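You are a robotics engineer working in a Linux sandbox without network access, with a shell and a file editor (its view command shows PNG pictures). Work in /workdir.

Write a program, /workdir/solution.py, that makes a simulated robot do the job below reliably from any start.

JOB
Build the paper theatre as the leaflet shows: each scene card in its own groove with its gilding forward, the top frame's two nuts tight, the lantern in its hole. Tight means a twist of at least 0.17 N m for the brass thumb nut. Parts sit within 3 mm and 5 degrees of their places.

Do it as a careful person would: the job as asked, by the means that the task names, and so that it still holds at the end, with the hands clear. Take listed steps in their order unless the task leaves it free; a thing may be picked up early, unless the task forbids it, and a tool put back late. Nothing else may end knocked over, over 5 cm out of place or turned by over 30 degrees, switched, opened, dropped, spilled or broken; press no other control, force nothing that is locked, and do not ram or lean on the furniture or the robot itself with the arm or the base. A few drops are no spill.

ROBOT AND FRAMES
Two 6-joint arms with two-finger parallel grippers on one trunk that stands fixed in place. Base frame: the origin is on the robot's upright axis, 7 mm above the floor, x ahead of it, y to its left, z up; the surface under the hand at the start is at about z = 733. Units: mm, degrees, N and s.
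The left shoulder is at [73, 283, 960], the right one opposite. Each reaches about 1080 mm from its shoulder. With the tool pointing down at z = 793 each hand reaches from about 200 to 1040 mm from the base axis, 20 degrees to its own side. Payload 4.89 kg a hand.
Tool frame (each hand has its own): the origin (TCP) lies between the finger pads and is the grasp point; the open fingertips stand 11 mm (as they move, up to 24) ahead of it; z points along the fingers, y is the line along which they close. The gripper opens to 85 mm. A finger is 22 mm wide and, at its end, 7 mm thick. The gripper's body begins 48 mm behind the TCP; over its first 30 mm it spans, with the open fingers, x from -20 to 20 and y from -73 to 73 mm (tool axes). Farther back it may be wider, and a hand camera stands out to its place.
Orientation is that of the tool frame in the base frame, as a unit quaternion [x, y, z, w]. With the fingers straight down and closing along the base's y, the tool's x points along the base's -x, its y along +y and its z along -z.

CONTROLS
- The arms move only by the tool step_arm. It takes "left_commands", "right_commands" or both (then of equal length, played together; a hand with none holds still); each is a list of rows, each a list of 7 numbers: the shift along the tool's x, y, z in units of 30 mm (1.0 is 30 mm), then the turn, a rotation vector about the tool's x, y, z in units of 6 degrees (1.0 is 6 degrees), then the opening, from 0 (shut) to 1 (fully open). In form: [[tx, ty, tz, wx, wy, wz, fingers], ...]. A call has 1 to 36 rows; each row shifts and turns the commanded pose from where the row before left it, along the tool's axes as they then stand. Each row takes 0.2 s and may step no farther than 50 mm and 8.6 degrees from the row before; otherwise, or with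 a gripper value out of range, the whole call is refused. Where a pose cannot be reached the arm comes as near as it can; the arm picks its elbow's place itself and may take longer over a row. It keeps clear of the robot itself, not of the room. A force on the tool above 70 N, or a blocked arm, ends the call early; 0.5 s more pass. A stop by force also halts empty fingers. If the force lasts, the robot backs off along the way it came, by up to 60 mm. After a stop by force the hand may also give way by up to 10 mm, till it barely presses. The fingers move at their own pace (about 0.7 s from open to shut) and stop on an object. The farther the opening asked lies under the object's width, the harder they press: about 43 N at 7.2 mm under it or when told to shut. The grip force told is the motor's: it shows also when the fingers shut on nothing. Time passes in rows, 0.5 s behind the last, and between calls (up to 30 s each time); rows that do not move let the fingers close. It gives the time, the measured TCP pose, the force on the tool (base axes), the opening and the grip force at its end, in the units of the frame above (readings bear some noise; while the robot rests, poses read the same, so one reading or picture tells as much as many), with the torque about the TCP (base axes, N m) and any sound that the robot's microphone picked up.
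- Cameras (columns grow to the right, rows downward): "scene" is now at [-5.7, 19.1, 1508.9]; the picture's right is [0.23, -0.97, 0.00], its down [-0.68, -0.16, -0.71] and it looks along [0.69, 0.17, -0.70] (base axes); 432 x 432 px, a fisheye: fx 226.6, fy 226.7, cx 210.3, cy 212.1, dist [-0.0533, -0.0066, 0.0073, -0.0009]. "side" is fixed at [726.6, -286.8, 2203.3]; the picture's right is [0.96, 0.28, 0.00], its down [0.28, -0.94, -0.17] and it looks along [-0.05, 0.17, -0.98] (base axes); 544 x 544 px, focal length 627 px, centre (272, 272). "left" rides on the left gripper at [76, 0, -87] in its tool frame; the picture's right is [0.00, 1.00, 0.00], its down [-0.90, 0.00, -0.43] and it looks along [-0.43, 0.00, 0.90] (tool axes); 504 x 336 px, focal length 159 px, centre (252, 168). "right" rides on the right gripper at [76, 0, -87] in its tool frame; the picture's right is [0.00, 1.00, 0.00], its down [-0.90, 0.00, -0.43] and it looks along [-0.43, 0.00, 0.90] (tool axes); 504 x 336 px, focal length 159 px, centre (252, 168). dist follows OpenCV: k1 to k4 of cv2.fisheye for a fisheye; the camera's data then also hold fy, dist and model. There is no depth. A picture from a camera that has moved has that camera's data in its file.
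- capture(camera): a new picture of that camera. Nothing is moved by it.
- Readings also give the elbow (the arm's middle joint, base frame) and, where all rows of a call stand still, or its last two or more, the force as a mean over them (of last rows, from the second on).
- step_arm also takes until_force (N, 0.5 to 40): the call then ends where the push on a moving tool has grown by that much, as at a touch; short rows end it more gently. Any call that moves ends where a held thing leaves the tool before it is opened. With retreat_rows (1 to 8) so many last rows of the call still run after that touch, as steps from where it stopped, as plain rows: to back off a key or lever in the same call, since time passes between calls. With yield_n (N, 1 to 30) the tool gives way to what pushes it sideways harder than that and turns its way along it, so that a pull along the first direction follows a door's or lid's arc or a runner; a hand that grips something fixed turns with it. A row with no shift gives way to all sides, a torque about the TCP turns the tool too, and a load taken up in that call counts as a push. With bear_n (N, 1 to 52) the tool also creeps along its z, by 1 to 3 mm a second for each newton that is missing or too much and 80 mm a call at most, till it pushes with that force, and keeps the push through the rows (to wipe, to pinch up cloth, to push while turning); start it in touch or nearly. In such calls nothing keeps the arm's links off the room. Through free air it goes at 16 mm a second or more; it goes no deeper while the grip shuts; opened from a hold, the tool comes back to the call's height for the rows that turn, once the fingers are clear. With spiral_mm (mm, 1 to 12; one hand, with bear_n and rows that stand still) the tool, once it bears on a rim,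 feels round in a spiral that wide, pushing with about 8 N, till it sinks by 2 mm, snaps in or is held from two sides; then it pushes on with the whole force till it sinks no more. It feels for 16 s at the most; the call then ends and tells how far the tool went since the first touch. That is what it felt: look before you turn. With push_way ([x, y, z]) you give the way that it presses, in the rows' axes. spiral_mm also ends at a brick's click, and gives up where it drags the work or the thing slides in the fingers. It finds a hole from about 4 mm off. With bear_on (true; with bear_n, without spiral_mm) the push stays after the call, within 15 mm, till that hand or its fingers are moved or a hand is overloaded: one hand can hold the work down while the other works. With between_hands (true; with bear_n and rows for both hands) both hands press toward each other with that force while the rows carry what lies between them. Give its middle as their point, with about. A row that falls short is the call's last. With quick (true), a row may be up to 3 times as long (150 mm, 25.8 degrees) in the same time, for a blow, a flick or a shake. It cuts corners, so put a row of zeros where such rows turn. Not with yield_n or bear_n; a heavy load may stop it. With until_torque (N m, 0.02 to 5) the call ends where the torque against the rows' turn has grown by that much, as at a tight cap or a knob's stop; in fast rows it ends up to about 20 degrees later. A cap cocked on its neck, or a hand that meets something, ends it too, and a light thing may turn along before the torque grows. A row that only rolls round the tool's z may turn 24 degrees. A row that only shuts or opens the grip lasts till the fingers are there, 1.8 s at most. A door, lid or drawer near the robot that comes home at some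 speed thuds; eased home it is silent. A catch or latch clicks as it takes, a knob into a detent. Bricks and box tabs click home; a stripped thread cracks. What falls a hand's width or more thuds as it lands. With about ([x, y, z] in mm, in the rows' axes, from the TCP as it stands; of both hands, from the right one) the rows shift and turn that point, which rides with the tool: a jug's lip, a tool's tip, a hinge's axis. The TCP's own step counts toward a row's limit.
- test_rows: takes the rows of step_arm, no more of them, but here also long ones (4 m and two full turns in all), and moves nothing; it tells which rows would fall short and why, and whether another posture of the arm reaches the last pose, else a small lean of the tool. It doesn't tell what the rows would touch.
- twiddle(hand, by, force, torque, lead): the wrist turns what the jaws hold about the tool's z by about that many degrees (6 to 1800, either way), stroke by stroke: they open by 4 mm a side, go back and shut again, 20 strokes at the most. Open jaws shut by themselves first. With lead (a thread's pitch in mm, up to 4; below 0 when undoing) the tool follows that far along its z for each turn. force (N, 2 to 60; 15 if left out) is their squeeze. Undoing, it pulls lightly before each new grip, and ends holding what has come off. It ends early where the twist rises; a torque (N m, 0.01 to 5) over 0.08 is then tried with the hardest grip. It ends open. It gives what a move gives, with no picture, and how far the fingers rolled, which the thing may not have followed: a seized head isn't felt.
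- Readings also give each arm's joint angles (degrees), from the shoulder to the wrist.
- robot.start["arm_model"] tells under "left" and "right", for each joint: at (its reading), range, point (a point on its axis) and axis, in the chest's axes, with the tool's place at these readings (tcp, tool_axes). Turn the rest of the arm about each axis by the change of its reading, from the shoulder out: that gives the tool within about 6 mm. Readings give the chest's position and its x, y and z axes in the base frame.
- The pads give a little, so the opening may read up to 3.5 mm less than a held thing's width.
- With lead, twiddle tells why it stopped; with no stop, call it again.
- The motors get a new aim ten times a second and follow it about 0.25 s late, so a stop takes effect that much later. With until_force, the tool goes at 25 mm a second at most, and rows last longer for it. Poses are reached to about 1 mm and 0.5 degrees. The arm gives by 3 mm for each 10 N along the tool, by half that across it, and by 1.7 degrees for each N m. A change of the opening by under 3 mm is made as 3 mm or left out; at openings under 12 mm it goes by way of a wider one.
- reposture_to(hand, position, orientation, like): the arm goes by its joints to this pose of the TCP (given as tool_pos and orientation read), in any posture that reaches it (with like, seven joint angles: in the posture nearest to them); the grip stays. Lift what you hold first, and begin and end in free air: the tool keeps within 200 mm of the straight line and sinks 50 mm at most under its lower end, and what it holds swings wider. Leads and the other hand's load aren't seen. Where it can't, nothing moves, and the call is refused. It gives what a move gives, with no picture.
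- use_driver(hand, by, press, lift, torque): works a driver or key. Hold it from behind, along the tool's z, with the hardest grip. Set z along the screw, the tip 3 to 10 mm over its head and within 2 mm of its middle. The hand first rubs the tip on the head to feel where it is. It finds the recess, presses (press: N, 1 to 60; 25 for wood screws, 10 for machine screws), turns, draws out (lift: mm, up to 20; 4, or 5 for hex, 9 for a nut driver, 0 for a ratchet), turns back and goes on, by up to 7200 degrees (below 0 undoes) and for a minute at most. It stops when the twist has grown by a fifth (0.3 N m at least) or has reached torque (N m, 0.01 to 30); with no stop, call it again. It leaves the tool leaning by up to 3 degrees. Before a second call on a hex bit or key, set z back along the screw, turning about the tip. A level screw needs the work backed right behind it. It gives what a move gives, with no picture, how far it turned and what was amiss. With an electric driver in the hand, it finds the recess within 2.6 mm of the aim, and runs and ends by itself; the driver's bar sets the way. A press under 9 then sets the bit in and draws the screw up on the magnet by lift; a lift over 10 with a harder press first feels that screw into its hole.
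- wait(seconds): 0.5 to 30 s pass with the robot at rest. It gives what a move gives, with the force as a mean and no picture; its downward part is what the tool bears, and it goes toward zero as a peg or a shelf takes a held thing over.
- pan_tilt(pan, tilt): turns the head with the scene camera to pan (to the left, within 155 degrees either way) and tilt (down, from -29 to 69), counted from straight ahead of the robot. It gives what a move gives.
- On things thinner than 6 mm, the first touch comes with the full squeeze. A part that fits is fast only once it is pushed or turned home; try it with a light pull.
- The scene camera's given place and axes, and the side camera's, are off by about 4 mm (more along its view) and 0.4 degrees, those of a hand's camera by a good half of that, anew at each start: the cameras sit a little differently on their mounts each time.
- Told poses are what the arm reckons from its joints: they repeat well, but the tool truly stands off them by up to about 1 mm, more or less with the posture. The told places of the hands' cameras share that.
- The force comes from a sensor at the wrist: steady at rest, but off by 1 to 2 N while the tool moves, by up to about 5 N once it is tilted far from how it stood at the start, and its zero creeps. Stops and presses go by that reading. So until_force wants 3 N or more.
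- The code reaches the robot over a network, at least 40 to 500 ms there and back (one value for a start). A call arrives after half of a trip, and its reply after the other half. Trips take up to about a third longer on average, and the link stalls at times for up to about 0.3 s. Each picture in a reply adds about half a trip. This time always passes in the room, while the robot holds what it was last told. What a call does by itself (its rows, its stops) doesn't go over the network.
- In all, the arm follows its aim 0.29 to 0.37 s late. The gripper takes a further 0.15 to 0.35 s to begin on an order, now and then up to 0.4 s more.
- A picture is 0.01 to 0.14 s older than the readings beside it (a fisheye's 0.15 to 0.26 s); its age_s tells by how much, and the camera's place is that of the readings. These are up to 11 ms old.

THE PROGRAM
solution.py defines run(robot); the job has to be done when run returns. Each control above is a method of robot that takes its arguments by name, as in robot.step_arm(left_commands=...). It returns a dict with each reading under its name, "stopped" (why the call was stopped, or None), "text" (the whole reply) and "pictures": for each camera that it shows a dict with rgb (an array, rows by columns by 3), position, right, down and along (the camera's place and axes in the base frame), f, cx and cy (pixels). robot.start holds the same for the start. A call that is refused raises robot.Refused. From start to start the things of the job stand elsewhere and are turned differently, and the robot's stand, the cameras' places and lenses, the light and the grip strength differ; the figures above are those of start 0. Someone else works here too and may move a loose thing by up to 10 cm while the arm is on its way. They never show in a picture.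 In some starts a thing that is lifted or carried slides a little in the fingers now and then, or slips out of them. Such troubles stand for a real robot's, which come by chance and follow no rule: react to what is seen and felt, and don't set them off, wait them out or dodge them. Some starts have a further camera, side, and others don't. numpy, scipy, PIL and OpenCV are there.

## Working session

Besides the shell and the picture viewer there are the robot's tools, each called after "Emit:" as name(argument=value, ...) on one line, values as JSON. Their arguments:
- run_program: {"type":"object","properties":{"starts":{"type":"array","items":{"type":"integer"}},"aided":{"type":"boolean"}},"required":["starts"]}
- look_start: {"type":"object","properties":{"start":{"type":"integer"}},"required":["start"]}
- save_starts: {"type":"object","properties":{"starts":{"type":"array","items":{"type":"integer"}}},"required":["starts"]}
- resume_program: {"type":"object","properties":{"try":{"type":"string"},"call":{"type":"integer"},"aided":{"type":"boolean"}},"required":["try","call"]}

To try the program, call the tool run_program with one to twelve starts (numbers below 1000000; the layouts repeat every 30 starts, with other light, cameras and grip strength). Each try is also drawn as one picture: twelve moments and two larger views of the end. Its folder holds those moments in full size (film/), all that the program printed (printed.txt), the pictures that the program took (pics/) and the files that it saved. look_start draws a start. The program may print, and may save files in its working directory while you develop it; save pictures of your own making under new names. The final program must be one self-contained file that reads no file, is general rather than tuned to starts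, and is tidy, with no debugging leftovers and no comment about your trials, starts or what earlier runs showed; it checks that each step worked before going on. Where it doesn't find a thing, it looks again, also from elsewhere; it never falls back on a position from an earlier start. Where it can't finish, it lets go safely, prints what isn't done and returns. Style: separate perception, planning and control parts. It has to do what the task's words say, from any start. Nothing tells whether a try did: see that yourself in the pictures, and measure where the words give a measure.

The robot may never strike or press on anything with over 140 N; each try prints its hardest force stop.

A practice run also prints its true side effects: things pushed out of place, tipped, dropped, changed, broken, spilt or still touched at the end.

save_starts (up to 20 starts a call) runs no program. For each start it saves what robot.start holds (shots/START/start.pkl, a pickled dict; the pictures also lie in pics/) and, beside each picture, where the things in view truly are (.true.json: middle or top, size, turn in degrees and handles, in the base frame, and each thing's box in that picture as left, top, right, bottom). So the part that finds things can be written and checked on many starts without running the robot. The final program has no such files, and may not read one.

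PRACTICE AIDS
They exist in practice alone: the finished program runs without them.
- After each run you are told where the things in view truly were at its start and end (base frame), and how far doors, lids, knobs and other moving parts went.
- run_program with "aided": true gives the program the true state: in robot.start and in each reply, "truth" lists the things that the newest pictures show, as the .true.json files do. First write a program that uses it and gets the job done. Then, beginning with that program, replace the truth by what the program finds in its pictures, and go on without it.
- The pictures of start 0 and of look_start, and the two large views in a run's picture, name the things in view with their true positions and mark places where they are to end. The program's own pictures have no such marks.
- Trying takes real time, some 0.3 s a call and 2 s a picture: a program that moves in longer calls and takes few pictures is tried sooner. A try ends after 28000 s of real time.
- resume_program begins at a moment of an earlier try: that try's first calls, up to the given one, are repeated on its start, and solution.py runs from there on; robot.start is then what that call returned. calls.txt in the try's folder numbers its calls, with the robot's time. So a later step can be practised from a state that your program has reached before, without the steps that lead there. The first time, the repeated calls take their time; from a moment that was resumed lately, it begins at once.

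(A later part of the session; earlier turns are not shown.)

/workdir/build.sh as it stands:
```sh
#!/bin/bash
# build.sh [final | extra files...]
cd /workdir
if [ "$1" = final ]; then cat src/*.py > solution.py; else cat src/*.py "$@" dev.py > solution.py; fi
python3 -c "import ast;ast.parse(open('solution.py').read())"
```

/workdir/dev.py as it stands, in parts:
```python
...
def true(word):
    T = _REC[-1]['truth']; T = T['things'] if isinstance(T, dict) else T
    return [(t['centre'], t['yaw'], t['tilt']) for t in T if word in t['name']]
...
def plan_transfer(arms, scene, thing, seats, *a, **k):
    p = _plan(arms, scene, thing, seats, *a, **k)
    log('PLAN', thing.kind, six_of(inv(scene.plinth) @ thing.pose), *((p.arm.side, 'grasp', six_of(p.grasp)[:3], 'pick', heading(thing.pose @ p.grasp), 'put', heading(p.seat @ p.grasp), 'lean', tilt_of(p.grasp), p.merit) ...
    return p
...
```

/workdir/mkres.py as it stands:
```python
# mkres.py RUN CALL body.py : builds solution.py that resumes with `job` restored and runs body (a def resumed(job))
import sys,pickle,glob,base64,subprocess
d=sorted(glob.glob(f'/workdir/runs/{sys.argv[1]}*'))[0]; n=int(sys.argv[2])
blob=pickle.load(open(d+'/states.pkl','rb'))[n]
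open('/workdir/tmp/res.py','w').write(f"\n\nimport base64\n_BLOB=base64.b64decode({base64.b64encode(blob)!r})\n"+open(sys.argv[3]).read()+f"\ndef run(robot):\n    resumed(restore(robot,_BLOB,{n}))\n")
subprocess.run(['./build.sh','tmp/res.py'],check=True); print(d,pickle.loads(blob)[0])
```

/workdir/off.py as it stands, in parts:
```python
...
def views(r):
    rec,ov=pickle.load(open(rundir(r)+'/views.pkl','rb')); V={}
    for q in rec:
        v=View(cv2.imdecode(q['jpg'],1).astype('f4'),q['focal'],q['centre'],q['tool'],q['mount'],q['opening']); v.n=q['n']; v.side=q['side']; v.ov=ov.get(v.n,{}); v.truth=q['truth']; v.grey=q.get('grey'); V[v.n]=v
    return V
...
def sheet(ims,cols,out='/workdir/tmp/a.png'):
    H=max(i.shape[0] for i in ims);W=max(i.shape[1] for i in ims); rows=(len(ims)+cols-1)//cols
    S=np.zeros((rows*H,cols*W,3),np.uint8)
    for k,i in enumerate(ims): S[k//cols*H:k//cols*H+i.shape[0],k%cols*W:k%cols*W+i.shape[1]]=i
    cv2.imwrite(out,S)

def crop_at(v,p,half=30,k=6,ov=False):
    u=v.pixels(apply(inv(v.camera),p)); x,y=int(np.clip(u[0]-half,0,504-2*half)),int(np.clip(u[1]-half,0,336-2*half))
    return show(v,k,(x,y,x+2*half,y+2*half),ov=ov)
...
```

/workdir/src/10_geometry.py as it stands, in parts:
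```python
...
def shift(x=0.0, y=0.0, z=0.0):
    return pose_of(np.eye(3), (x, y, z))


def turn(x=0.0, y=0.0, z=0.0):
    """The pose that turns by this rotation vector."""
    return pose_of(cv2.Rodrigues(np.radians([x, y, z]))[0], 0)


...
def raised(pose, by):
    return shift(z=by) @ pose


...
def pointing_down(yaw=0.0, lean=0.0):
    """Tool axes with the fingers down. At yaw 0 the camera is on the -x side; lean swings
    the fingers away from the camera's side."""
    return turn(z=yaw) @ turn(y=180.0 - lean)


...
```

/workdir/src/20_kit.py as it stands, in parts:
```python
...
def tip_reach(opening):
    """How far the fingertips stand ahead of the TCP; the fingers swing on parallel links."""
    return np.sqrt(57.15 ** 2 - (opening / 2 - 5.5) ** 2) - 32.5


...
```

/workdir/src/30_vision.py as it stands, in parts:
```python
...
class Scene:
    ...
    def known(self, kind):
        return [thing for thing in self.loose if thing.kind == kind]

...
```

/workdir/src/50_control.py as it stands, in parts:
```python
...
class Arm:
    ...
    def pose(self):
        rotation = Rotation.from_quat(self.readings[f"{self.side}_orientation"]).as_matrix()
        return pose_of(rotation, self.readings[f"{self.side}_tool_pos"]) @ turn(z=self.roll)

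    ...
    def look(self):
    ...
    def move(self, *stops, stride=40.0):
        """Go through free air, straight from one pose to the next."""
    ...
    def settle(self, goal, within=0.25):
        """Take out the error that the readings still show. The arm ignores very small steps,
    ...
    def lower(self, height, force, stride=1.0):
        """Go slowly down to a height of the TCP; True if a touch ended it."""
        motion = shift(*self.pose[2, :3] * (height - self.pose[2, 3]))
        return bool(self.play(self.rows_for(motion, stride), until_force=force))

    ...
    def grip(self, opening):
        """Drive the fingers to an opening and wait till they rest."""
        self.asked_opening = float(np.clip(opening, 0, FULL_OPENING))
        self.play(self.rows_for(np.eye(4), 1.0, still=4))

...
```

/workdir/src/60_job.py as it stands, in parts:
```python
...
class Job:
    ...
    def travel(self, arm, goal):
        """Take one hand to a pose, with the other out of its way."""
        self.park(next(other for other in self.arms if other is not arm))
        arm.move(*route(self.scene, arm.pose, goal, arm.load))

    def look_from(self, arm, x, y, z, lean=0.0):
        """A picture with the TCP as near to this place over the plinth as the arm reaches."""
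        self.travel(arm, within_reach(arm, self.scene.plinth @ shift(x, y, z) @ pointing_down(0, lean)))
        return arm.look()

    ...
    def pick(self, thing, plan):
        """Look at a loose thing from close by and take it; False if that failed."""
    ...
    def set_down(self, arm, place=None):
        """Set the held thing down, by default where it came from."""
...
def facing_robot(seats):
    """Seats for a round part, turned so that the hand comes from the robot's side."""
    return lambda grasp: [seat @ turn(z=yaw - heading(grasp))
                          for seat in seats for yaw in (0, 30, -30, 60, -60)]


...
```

View /workdir/tmp/a.png

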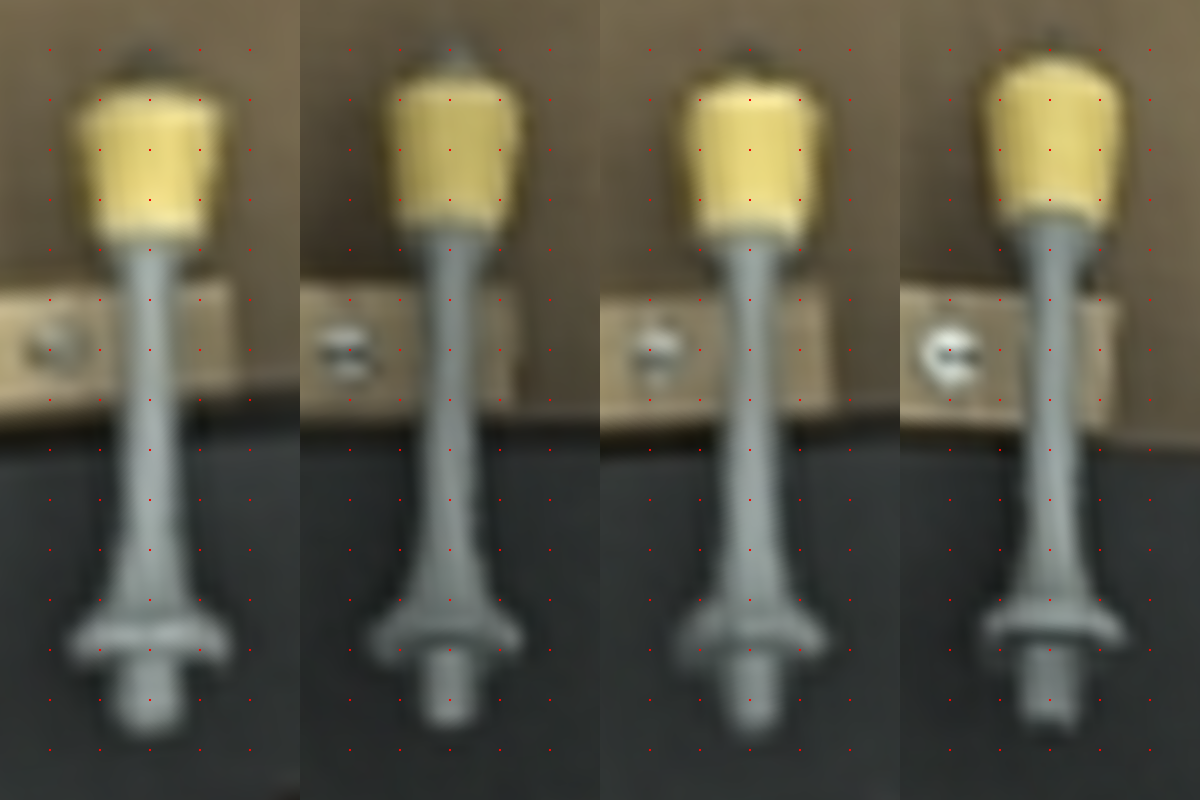

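```bash
cd /workdir && cat > exp/flip.py <<'E'
def resumed(job):
    scene = job.scene; arm = job.arms[1]
    nut = max(scene.known('nut'), key=lambda t: t.pose[1,3]); spot_ = scene.table @ shift(-60, 400, 0)
    def looks():
        arm.grip(85)
        for dx, dy, z in ((-20,0,190),(20,30,160),(75,-50,140)): job.look_from(arm, -60+dx, 400+dy, z)
        job.look_from(arm, -60, 400, 55); print(_N[0], true('nut'), spot_[:3,3])
    plan = plan_transfer([arm], scene, nut, facing_robot([inv(scene.plinth) @ spot_ @ shift(z=14)]))
    job.pick(nut, plan); job.set_down(arm, scene.plinth @ plan.seat); looks()
    def tip(corner, a, after):
        # corner: lowest pad corner in the spot's frame
        goal = spot_ @ shift(*corner) @ pointing_down(0, -a) @ shift(11, 0, -tip_reach(24.4))
        arm.grip(40); job.travel(arm, raised(goal, 30)); arm.settle(raised(goal, 20), .6)
        print('touch', arm.lower(goal[2,3], 4, 2)); arm.grip(0); arm.move(raised(goal, 30), stride=6); print(arm.opening)
        put = spot_ @ after @ inv(spot_) @ goal
        arm.move(raised(put, 30)); arm.look(); print('put', arm.lower(put[2,3]-3, 3), arm.pose[2,3]-put[2,3], true('nut'))
        arm.grip(34); arm.move(arm.pose @ shift(z=-30), stride=8); looks()
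    tip((3, 0, 2), 52, shift(z=12.2) @ turn(y=90) @ shift(z=-9))
    tip((4, 0, 4), 52, shift(z=5) @ turn(y=90) @ shift(z=-12.2))
E
python3 mkres.py 028_start32 175 exp/flip.py
```

```text
/workdir/runs/028_start32 ('fit_card', 'fence')
```

Emit:
resume_program(try="028_start32", call=184, aided=true)

```text
start 32: the program ran to its end; ended at 473 s after 36 calls; force stops 0; side effects: none; picture: runs/030_start32/film.png
truly, at the start (base frame, mm): grooved wall middle [740.0, 140.0, 787.0], turned -176.0 degrees; grooved wall middle [731.0, -331.0, 787.0], turned -176.0 degrees; sky scene card middle [682.0, -334.0, 782.0], turned -86.0 degrees; hill scene card middle [653.0, 135.0, 782.0], turned -86.0 degrees; town scene card middle [573.0, 130.0, 782.0], turned -86.0 degrees; forest scene card middle [643.0, -337.0, 782.0], turned -86.0 degrees; fence scene card middle [691.0, 137.0, 782.0], turned -86.0 degrees; curtain scene card middle [604.0, -339.0, 782.0], turned -86.0 degrees; arch scene card middle [612.0, 132.0, 782.0], turned -86.0 degrees; top frame middle [871.0, -354.0, 738.0], turned -63.0 degrees; toy street lantern middle [680.0, -455.0, 772.0], turned -86.0 degrees; brass thumb nut middle [583.0, -76.0, 741.0], turned -114.0 degrees; brass thumb nut middle [531.0, 218.0, 741.0], turned 111.0 degrees; theatre plinth middle [718.0, -97.0, 798.0], turned -86.0 degrees; fibre paste jar lid middle [1093.0, 449.0, 796.0], turned -82.0 degrees
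truly, at the end (base frame, mm): grooved wall middle [729.0, -26.0, 792.0], turned -86.0 degrees; grooved wall middle [738.0, -164.0, 792.0], turned 94.0 degrees; sky scene card middle [781.0, -92.0, 795.0], turned -86.0 degrees; hill scene card middle [765.0, -94.0, 795.0], turned -86.0 degrees; town scene card middle [750.0, -95.0, 795.0], turned -86.0 degrees; forest scene card middle [734.0, -95.0, 795.0], turned -86.0 degrees; fence scene card middle [736.0, 142.0, 754.0], turned -86.0 degrees; curtain scene card middle [604.0, -339.0, 782.0], turned -86.0 degrees; arch scene card middle [612.0, 132.0, 782.0], turned -86.0 degrees; top frame middle [871.0, -354.0, 738.0], turned -63.0 degrees; toy street lantern middle [680.0, -455.0, 772.0], turned -86.0 degrees; brass thumb nut middle [583.0, -76.0, 741.0], turned -114.0 degrees; brass thumb nut middle [574.0, 246.0, 741.0], turned 141.0 degrees; theatre plinth middle [717.0, -97.0, 798.0], turned -86.0 degrees
204 [([583.0, -76.0, 741.0], -114.0, 0), ([574.0, 246.0, 741.0], 141.0, 0)] [629.99 298.42 733.62]
touch False
0.0
FAILED Trouble('the left hand did not get where it should: out of reach')
```

```bash
cd /workdir && cat >> off.py <<'E'
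def tr(v,w): return [t for t in ((v.truth['things'] if isinstance(v.truth,dict) else v.truth) or []) if w in t['name']]
E
cat > tmp/q.py <<'E'
from off import *
V=views('030'); ims=[]
for v in V.values():
    t=tr(v,'nut')
    if t and v.opening>80:
        c=max(t,key=lambda t:t['centre'][1])['centre']; ims.append(crop_at(v,c,20,6))
sheet(ims,4)
E
./py tmp/q.py
```

```text
(no output)
```

View /workdir/tmp/a.png

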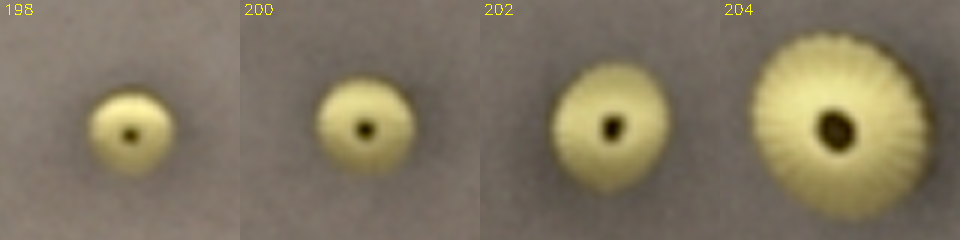

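```bash
cd /workdir && ls && wc -l src/* && cat build.sh && cat src/00_about.py src/10_geometry.py src/20_kit.py
```

```text
ba1.py
ba2.py
build.sh
dev.py
dump.py
exp
kin0.py
leafrect.py
lib0.py
meas.py
mkres.py
off.py
pics
py
reach.py
runs
sheet.py
shots
sm.py
solution.py
src
start0
sub.py
t1.py
t2.py
t3.py
t4.py
t5.py
t6.py
t7.py
t8.py
tmp
tr.py
up.py
vis0.py
    6 src/00_about.py
  125 src/10_geometry.py
  237 src/20_kit.py
  481 src/30_vision.py
  177 src/40_planning.py
  141 src/50_control.py
  382 src/60_job.py
 1549 total
#!/bin/bash
# build.sh [final | extra files...]
cd /workdir
if [ "$1" = final ]; then cat src/*.py > solution.py; else cat src/*.py "$@" dev.py > solution.py; fi
python3 -c "import ast;ast.parse(open('solution.py').read())"
"""Builds the paper theatre in the leaflet's order: the two grooved walls, the seven scene cards
from the back to the front, the top frame, its two thumb nuts and the lantern.

The hand cameras find every part, and measure it again in the hand, by fitting its edges to the
pictures. Parts go in under a light force and are checked in their seats by sight or by touch.
"""
import itertools
import re
from dataclasses import dataclass, field

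import cv2
import numpy as np
from numpy.linalg import inv, norm
from scipy.optimize import linear_sum_assignment
from scipy.spatial.transform import Rotation

# ======================================================================================
# Geometry. Poses are 4 x 4 matrices; lengths are in mm, angles in degrees.
# ======================================================================================


def unit(v):
    v = np.asarray(v, float)
    return v / np.maximum(norm(v, axis=-1, keepdims=True), 1e-9)


def pose_of(rotation, position):
    pose = np.eye(4)
    pose[:3, :3], pose[:3, 3] = rotation, position
    return pose


def shift(x=0.0, y=0.0, z=0.0):
    return pose_of(np.eye(3), (x, y, z))


def turn(x=0.0, y=0.0, z=0.0):
    """The pose that turns by this rotation vector."""
    return pose_of(cv2.Rodrigues(np.radians([x, y, z]))[0], 0)


def nudge(six):
    """The pose for a shift (first three numbers) and a rotation vector (last three)."""
    return shift(*six[:3]) @ turn(*six[3:])


def six_of(pose):
    return np.r_[pose[:3, 3], Rotation.from_matrix(pose[:3, :3]).as_rotvec(degrees=True)]


def apply(pose, points):
    return np.asarray(points, float) @ pose[:3, :3].T + pose[:3, 3]


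def yaw_of(pose):
    return np.degrees(np.arctan2(pose[1, 0], pose[0, 0]))


def tilt_of(pose):
    return np.degrees(np.arccos(np.clip(abs(pose[2, 2]), 0, 1)))


def level(pose):
    return shift(*pose[:3, 3]) @ turn(z=yaw_of(pose))


def raised(pose, by):
    return shift(z=by) @ pose


def gap_between(a, b):
    """Distance and angle between two poses."""
    six = six_of(inv(a) @ b)
    return norm(six[:3]), norm(six[3:])


def pointing_down(yaw=0.0, lean=0.0):
    """Tool axes with the fingers down. At yaw 0 the camera is on the -x side; lean swings
    the fingers away from the camera's side."""
    return turn(z=yaw) @ turn(y=180.0 - lean)


@dataclass
class Box:
    pose: np.ndarray
    half: np.ndarray

    @staticmethod
    def spanning(x, y, z):
        spans = np.array([x, y, z], float)
        return Box(shift(*spans.mean(1)), np.abs(spans[:, 1] - spans[:, 0]) / 2)

    def moved(self, pose):
        return Box(pose @ self.pose, self.half)

    def grown(self, by):
        return Box(self.pose, self.half + by)

    def distance(self, points):
        """Signed distance of points from the surface."""
        out = np.abs(apply(inv(self.pose), points)) - self.half
        return norm(np.maximum(out, 0), axis=-1) + np.minimum(out.max(-1), 0)

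    def hides(self, eye, points):
        """Which points lie behind the box as seen from the eye."""
        back = inv(self.pose)
        start = apply(back, eye)
        way = apply(back, points) - start
        way = np.where(np.abs(way) < 1e-9, 1e-9, way)
        a, b = (-self.half - start) / way, (self.half - start) / way
        enter, leave = np.minimum(a, b).max(-1), np.maximum(a, b).min(-1)
        return (enter < leave) & (leave > 0) & (enter < 1)

    def surface(self, spacing=8.0):
        axes = [np.linspace(-h, h, int(2 * h / spacing) + 2) for h in self.half]
        grid = np.stack(np.meshgrid(*axes), -1).reshape(-1, 3)
        return apply(self.pose, grid[(np.abs(grid) >= self.half - 1e-6).any(1)])


def moved(boxes, pose):
    return [box.moved(pose) for box in boxes]


class Trouble(Exception):
    """A step did not work out."""


class Slipped(Trouble):
    """What the hand carried has left it."""


# ======================================================================================
# The kit and the hand. Each part's origin is the middle of its top. The plinth's x axis
# points to the back of the stage, its y axis to the left.
# ======================================================================================

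PLINTH_HEIGHT = 18.0
STAGE_X = 16.0  # the middle of the walls, the studs and the middle groove
STUD_Y, STUD_TOP, STUD_RADIUS = 88.0, 110.0, 2.5
LANTERN_HOLE = (-71.1, 42.1)
WALL_Y, WALL_HEIGHT, WALL_TOP = 69.2, 96.0, 88.0
GROOVE_PITCH, GROOVE_WIDTH = 16.0, 4.4
CARD_WIDTH, CARD_HEIGHT, CARD_THICKNESS = 134.0, 86.0, 3.0
FRAME_THICKNESS, FRAME_BAR = 9.0, 17.0
FRAME_TOP = WALL_TOP + FRAME_THICKNESS
NUT_HEIGHT, NUT_RADIUS = 14.0, 12.2
THREAD_PITCH, THREAD_TURNS = 1.0, 6.0  # from where a nut rests on its stud down to the frame
TIGHT = 0.18  # N m; the twist that a nut has to show, a little above the 0.17 that is asked for
TIGHTEST = 0.28  # N m; a tight nut is turned on up to this twist, or till the fingers slip
LANTERN_HEIGHT, LANTERN_PEG, LANTERN_RADIUS = 67.0, 7.0, 7.5
RACK_HEIGHT = 20.0
RACK_FLOOR = 5.0  # walls, cards and the lantern stand this far above the table

# The leaflet's order, from the back groove to the front one. Each card's colour is given
# as the logarithm of its red, green and blue against those of the plinth.
CARDS = {"sky": (0.14, 0.3, 0.64), "hill": (0.57, 0.37, 0.68), "town": (0.1, 0.64, 0.62),
         "forest": (0.28, 0.55, 0.09), "fence": (0.97, 0.58, 0.09), "curtain": (0.84, 0.09, 0.02),
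         "arch": (1.14, 1.09, 0.93)}


def line(a, b, spacing=4.0, trim=1.5, bright=0):
    """Edge samples from a to b: point, direction, and the brighter side as seen from above
    (1 left, -1 right, 0 either)."""
    a, b = np.asarray(a, float), np.asarray(b, float)
    length, way = norm(b - a), unit(b - a)
    count = max(1, int((length - 2 * trim) / spacing) + 1)
    at = np.linspace(trim, length - trim, count) if count > 1 else np.array([length / 2])
    return np.c_[a + at[:, None] * way, np.tile(way, (count, 1)), np.full(count, bright)]


def circle(x, y, z, radius, count=20, bright=0):
    """Edge samples round a level circle; bright is 1 if the inside is the brighter side."""
    a = np.linspace(0, 2 * np.pi, count, endpoint=False)
    c, s, zero = np.cos(a), np.sin(a), np.zeros(count)
    return np.c_[x + radius * c, y + radius * s, z + zero, -s, c, zero, bright + zero]


def rod(eye, x, y, low, high, radius, spacing=4.0):
    """The two outlines of an upright rod."""
    across = np.cross(unit([eye[0] - x, eye[1] - y, 0]), [0, 0, radius])
    return np.vstack([line(side * across + (x, y, low), side * across + (x, y, high), spacing, 0)
                      for side in (1, -1)])


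def rectangle(half_x, half_y, x=0.0, y=0.0):
    return [(x + half_x, y + half_y), (x - half_x, y + half_y),
            (x - half_x, y - half_y), (x + half_x, y - half_y)]


def prism(eye, corners, depth, spacing=4.0, trim=1.5, bright=0, foot=False, uprights=False):
    """Visible edges of an upright prism whose top (z = 0) has the material to the left of
    its corners. Top edges that a narrow side face would blur are left out."""
    corners = np.c_[corners, np.zeros(len(corners))]
    sides = list(zip(corners, np.roll(corners, -1, 0)))
    facing = [np.cross(unit(b - a), [0, 0, 1]) @ (eye - a) for a, b in sides]
    down, edges = np.array([0, 0, -depth]), [np.zeros((0, 7))]
    for i, (a, b) in enumerate(sides):
        width = facing[i] * depth / (eye[2] + depth) / max(eye[2], 1.0)
        if width < 0.002:
            edges.append(line(a, b, spacing, trim, bright))
        elif width > 0.025 and not bright:
            edges.append(line(a, b, spacing, trim))
        if foot and facing[i] > 0:
            edges.append(line(a + down, b + down, spacing, trim))
        if uprights and (facing[i] > 0) != (facing[i - 1] > 0):
            edges.append(line(a, a + down, 2 * spacing, 4))
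    return np.vstack(edges)


class Plinth:
    boxes = [Box.spanning((-86, 86), (-100, 100), (-PLINTH_HEIGHT, 0))] + [
        Box.spanning((STAGE_X - 2, STAGE_X + 2), (y - 2, y + 2), (0, STUD_TOP))
        for y in (STUD_Y, -STUD_Y)]

    @staticmethod
    def edges(eye):
        edges = [prism(eye, rectangle(86, 100), PLINTH_HEIGHT, 6, 8, bright=-1),
                 circle(*LANTERN_HOLE, 0, 9.5, bright=1)]
        for side in (1, -1):
            slot = rectangle(62.7, 7.6, STAGE_X, side * WALL_Y)
            edges += [line((*a, 0), (*b, 0), 6, 4, bright=-1)
                      for a, b in zip(slot, slot[1:] + slot[:1])]
            edges.append(rod(eye, STAGE_X, side * STUD_Y, 8, 106, STUD_RADIUS + 0.05, 5))
        return np.vstack(edges)


class Wall:
    """Its length lies along y; the grooves face -x."""
    boxes = [Box.spanning((-7, 7), (-62, 62), (-WALL_HEIGHT, 0))]
    solid = [Box.spanning((-1, 7), (-62, 62), (-WALL_HEIGHT, 0))] + [
        Box.spanning((-7, 0), (y - 5.8, y + 5.8), (-WALL_HEIGHT, 0))
        for y in GROOVE_PITCH * np.arange(-3.5, 4)]

    @staticmethod
    def edges(eye):
        edges = [prism(eye, rectangle(7, 62), WALL_HEIGHT, 3, 2, foot=True, uprights=True)]
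        half = GROOVE_WIDTH / 2
        grooves = GROOVE_PITCH * np.arange(-3, 4)
        to_groove = np.abs(edges[0][:, 1, None] - grooves).min(1)
        edges[0] = edges[0][(edges[0][:, 0] > -6.9) | (to_groove > half + 1.5)]
        for y in grooves:
            edges.append(line((-1, y - half, 0), (-1, y + half, 0), 4, 1.5))
            for side in (half, -half):
                edges.append(line((-7, y + side, 0), (-1, y + side, 0), 1.5, 2))
                if eye[0] < -40:
                    edges.append(line((-7, y + side, -5), (-7, y + side, -65), 12, 0))
        return np.vstack(edges)


class Card:
    """Its width lies along y; the gilding faces -x."""
    boxes = [Box.spanning((-1.5, 1.5), (-67, 67), (-CARD_HEIGHT, 0))]
    leeway = 1.0  # pixels; blur makes the thin top look wider

    @staticmethod
    def edges(eye):
        edges = prism(eye, rectangle(1.5, 67), CARD_HEIGHT, 3, 1.5, foot=True, uprights=True)
        corners = np.abs(edges[:, 3]) > 0.5  # seen edge-on, only these tell how the card hangs
        return np.repeat(edges, 1 + corners * np.where(edges[:, 2] < 0, 5, 1), 0)


class Frame:
    boxes = [Box.spanning(x, y, (-FRAME_THICKNESS, 0)) for x, y in (
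        ((-66, -49), (-99, 99)), ((49, 66), (-99, 99)),
        ((-66, 66), (56, 99)), ((-66, 66), (-99, -56)))]

    @staticmethod
    def edges(eye):
        return np.vstack([prism(eye, rectangle(66, 99), FRAME_THICKNESS, 4, 5, bright=1),
                          prism(eye, rectangle(49, 56)[::-1], FRAME_THICKNESS, 4, 4, bright=1),
                          circle(0, STUD_Y, 0, 3.5, 10, -1), circle(0, -STUD_Y, 0, 3.5, 10, -1)])


class Nut:
    boxes = [Box.spanning((-12.5, 12.5), (-12.5, 12.5), (-NUT_HEIGHT, 0))]
    solid = [Box.spanning((-8, 8), (-8, 8), (-NUT_HEIGHT, -1.5))]

    @staticmethod
    def edges(eye):
        edges = [circle(0, 0, -1.2, NUT_RADIUS, 32), circle(0, 0, 0, 2.7, 10, -1)]
        if norm(eye[:2]) > 0.4 * eye[2]:
            rim = circle(0, 0, -9.5, NUT_RADIUS, 24)
            edges.append(rim[unit(rim[:, :2]) @ unit(eye[:2]) > 0.6])
        return np.vstack(edges)


class Lantern:
    boxes = [Box.spanning((-7.5, 7.5), (-7.5, 7.5), (-LANTERN_HEIGHT, 0))]
    solid = [Box.spanning((-6.6, 6.6), (-6.6, 6.6), (-6.5, -5)),
             Box.spanning((-5.5, 5.5), (-5.5, 5.5), (-21, -8)),
             Box.spanning((-2, 2), (-2, 2), (-58, -21))]

    @staticmethod
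    def edges(eye):
        return np.vstack([circle(0, 0, -7, LANTERN_RADIUS, 24), rod(eye, 0, 0, -50, -26, 2.2, 3),
                          circle(0, 0, LANTERN_PEG - LANTERN_HEIGHT, LANTERN_RADIUS, 20)])


class Leaflet:
    """It leans back, towards +x; its origin is the middle of its lower edge."""
    SHEET = turn(y=-63) @ shift(148.5)
    boxes = [Box.spanning((-148.5, 148.5), (-210, 210), (-3, 0)).moved(SHEET)]

    @classmethod
    def edges(cls, eye):
        corners = apply(cls.SHEET, np.c_[rectangle(148.5, 210), np.zeros(4)])
        return np.vstack([line(a, b, 8, 5, 1) for a, b in zip(corners, np.roll(corners, -1, 0))])


class Group:
    """Several shapes that stand fixed against each other, as (shape, pose). Cards have play in
    their grooves, so they only hide edges and add none."""

    def __init__(self, members):
        self.members = list(members)
        self.boxes = [box.moved(pose) for shape, pose in self.members for box in shape.boxes]
        self.solid = [box.moved(pose) for shape, pose in self.members
                      for box in getattr(shape, "solid", shape.boxes)]

    def edges(self, eye):
        edges = [(shape.edges(apply(inv(pose), eye)), pose)
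                 for shape, pose in self.members if shape is not Card]
        return np.vstack([np.c_[apply(pose, own[:, :3]), own[:, 3:6] @ pose[:3, :3].T, own[:, 6]]
                          for own, pose in edges])


class OpenHand:
    """The outline of the open gripper as its own camera sees it, in the tool frame."""
    boxes = []
    LINES = (((10.8, 42.6, 7.6), (11.1, 47.4, 7.4), 2), ((7.8, 42.0, 9.2), (-6.2, 43.5, 12.7), 3),
             ((-11.5, 43.15, 4.8), (-11.7, 43.2, -22.45), 3),
             ((17.87, 30.4, -48.03), (17.54, 21.47, -58.45), 1.4),
             ((10.98, 8.69, -48.87), (10.87, 14.66, -48.81), 1.4),
             ((11.35, 2.02, -50.64), (11.37, 6.75, -49.37), 1.4),
             ((12.46, 73.24, -41.81), (11.72, 71.06, -64.92), 1.7),
             ((18.61, 37.87, -56.92), (18.57, 29.25, -67.08), 1.8),
             ((7.76, 55.0, 1.6), (7.42, 55.53, -20.1), 4))
    BRIGHT = (1, -1, -1, -1, 1, 1, 1, 1, 1)

    @classmethod
    def edges(cls, eye):
        half = np.vstack([line(a, b, spacing, 0, bright)
                          for (a, b, spacing), bright in zip(cls.LINES, cls.BRIGHT)])
        return np.vstack([half, half * [1, -1, 1, 1, -1, 1, -1]])


def tip_reach(opening):
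    """How far the fingertips stand ahead of the TCP; the fingers swing on parallel links."""
    return np.sqrt(57.15 ** 2 - (opening / 2 - 5.5) ** 2) - 32.5


def finger_boxes(opening):
    """The gripper's moving parts and palm in the tool frame."""
    tip, y = tip_reach(opening), opening / 2
    boxes = [Box.spanning((-20, 20), (-38, 38), (-90, -48))]
    for s in (1, -1):
        boxes += [Box.spanning((-11, 11), (s * y, s * (y + 7)), (tip - 38, tip)),
                  Box.spanning((-8, 8), (s * y, s * (y + 14)), (tip - 38, tip - 6)),
                  Box.spanning((-20, 20), (s * min(y + 1, 20), s * (y + 33)), (-60, tip - 38)),
                  Box.spanning((-14, 14), (0, s * min(y + 50, 74)), (-90, tip - 58))]
    return boxes


CAMERA_MOUNT = shift(75.5, 0, -87) @ turn(y=-25.5) @ turn(z=90)
WRIST_BOXES = [Box.spanning((-38, 38), (-38, 38), (-250, -78)),
               Box.spanning((30, 98), (-25, 25), (-120, -76))]
```

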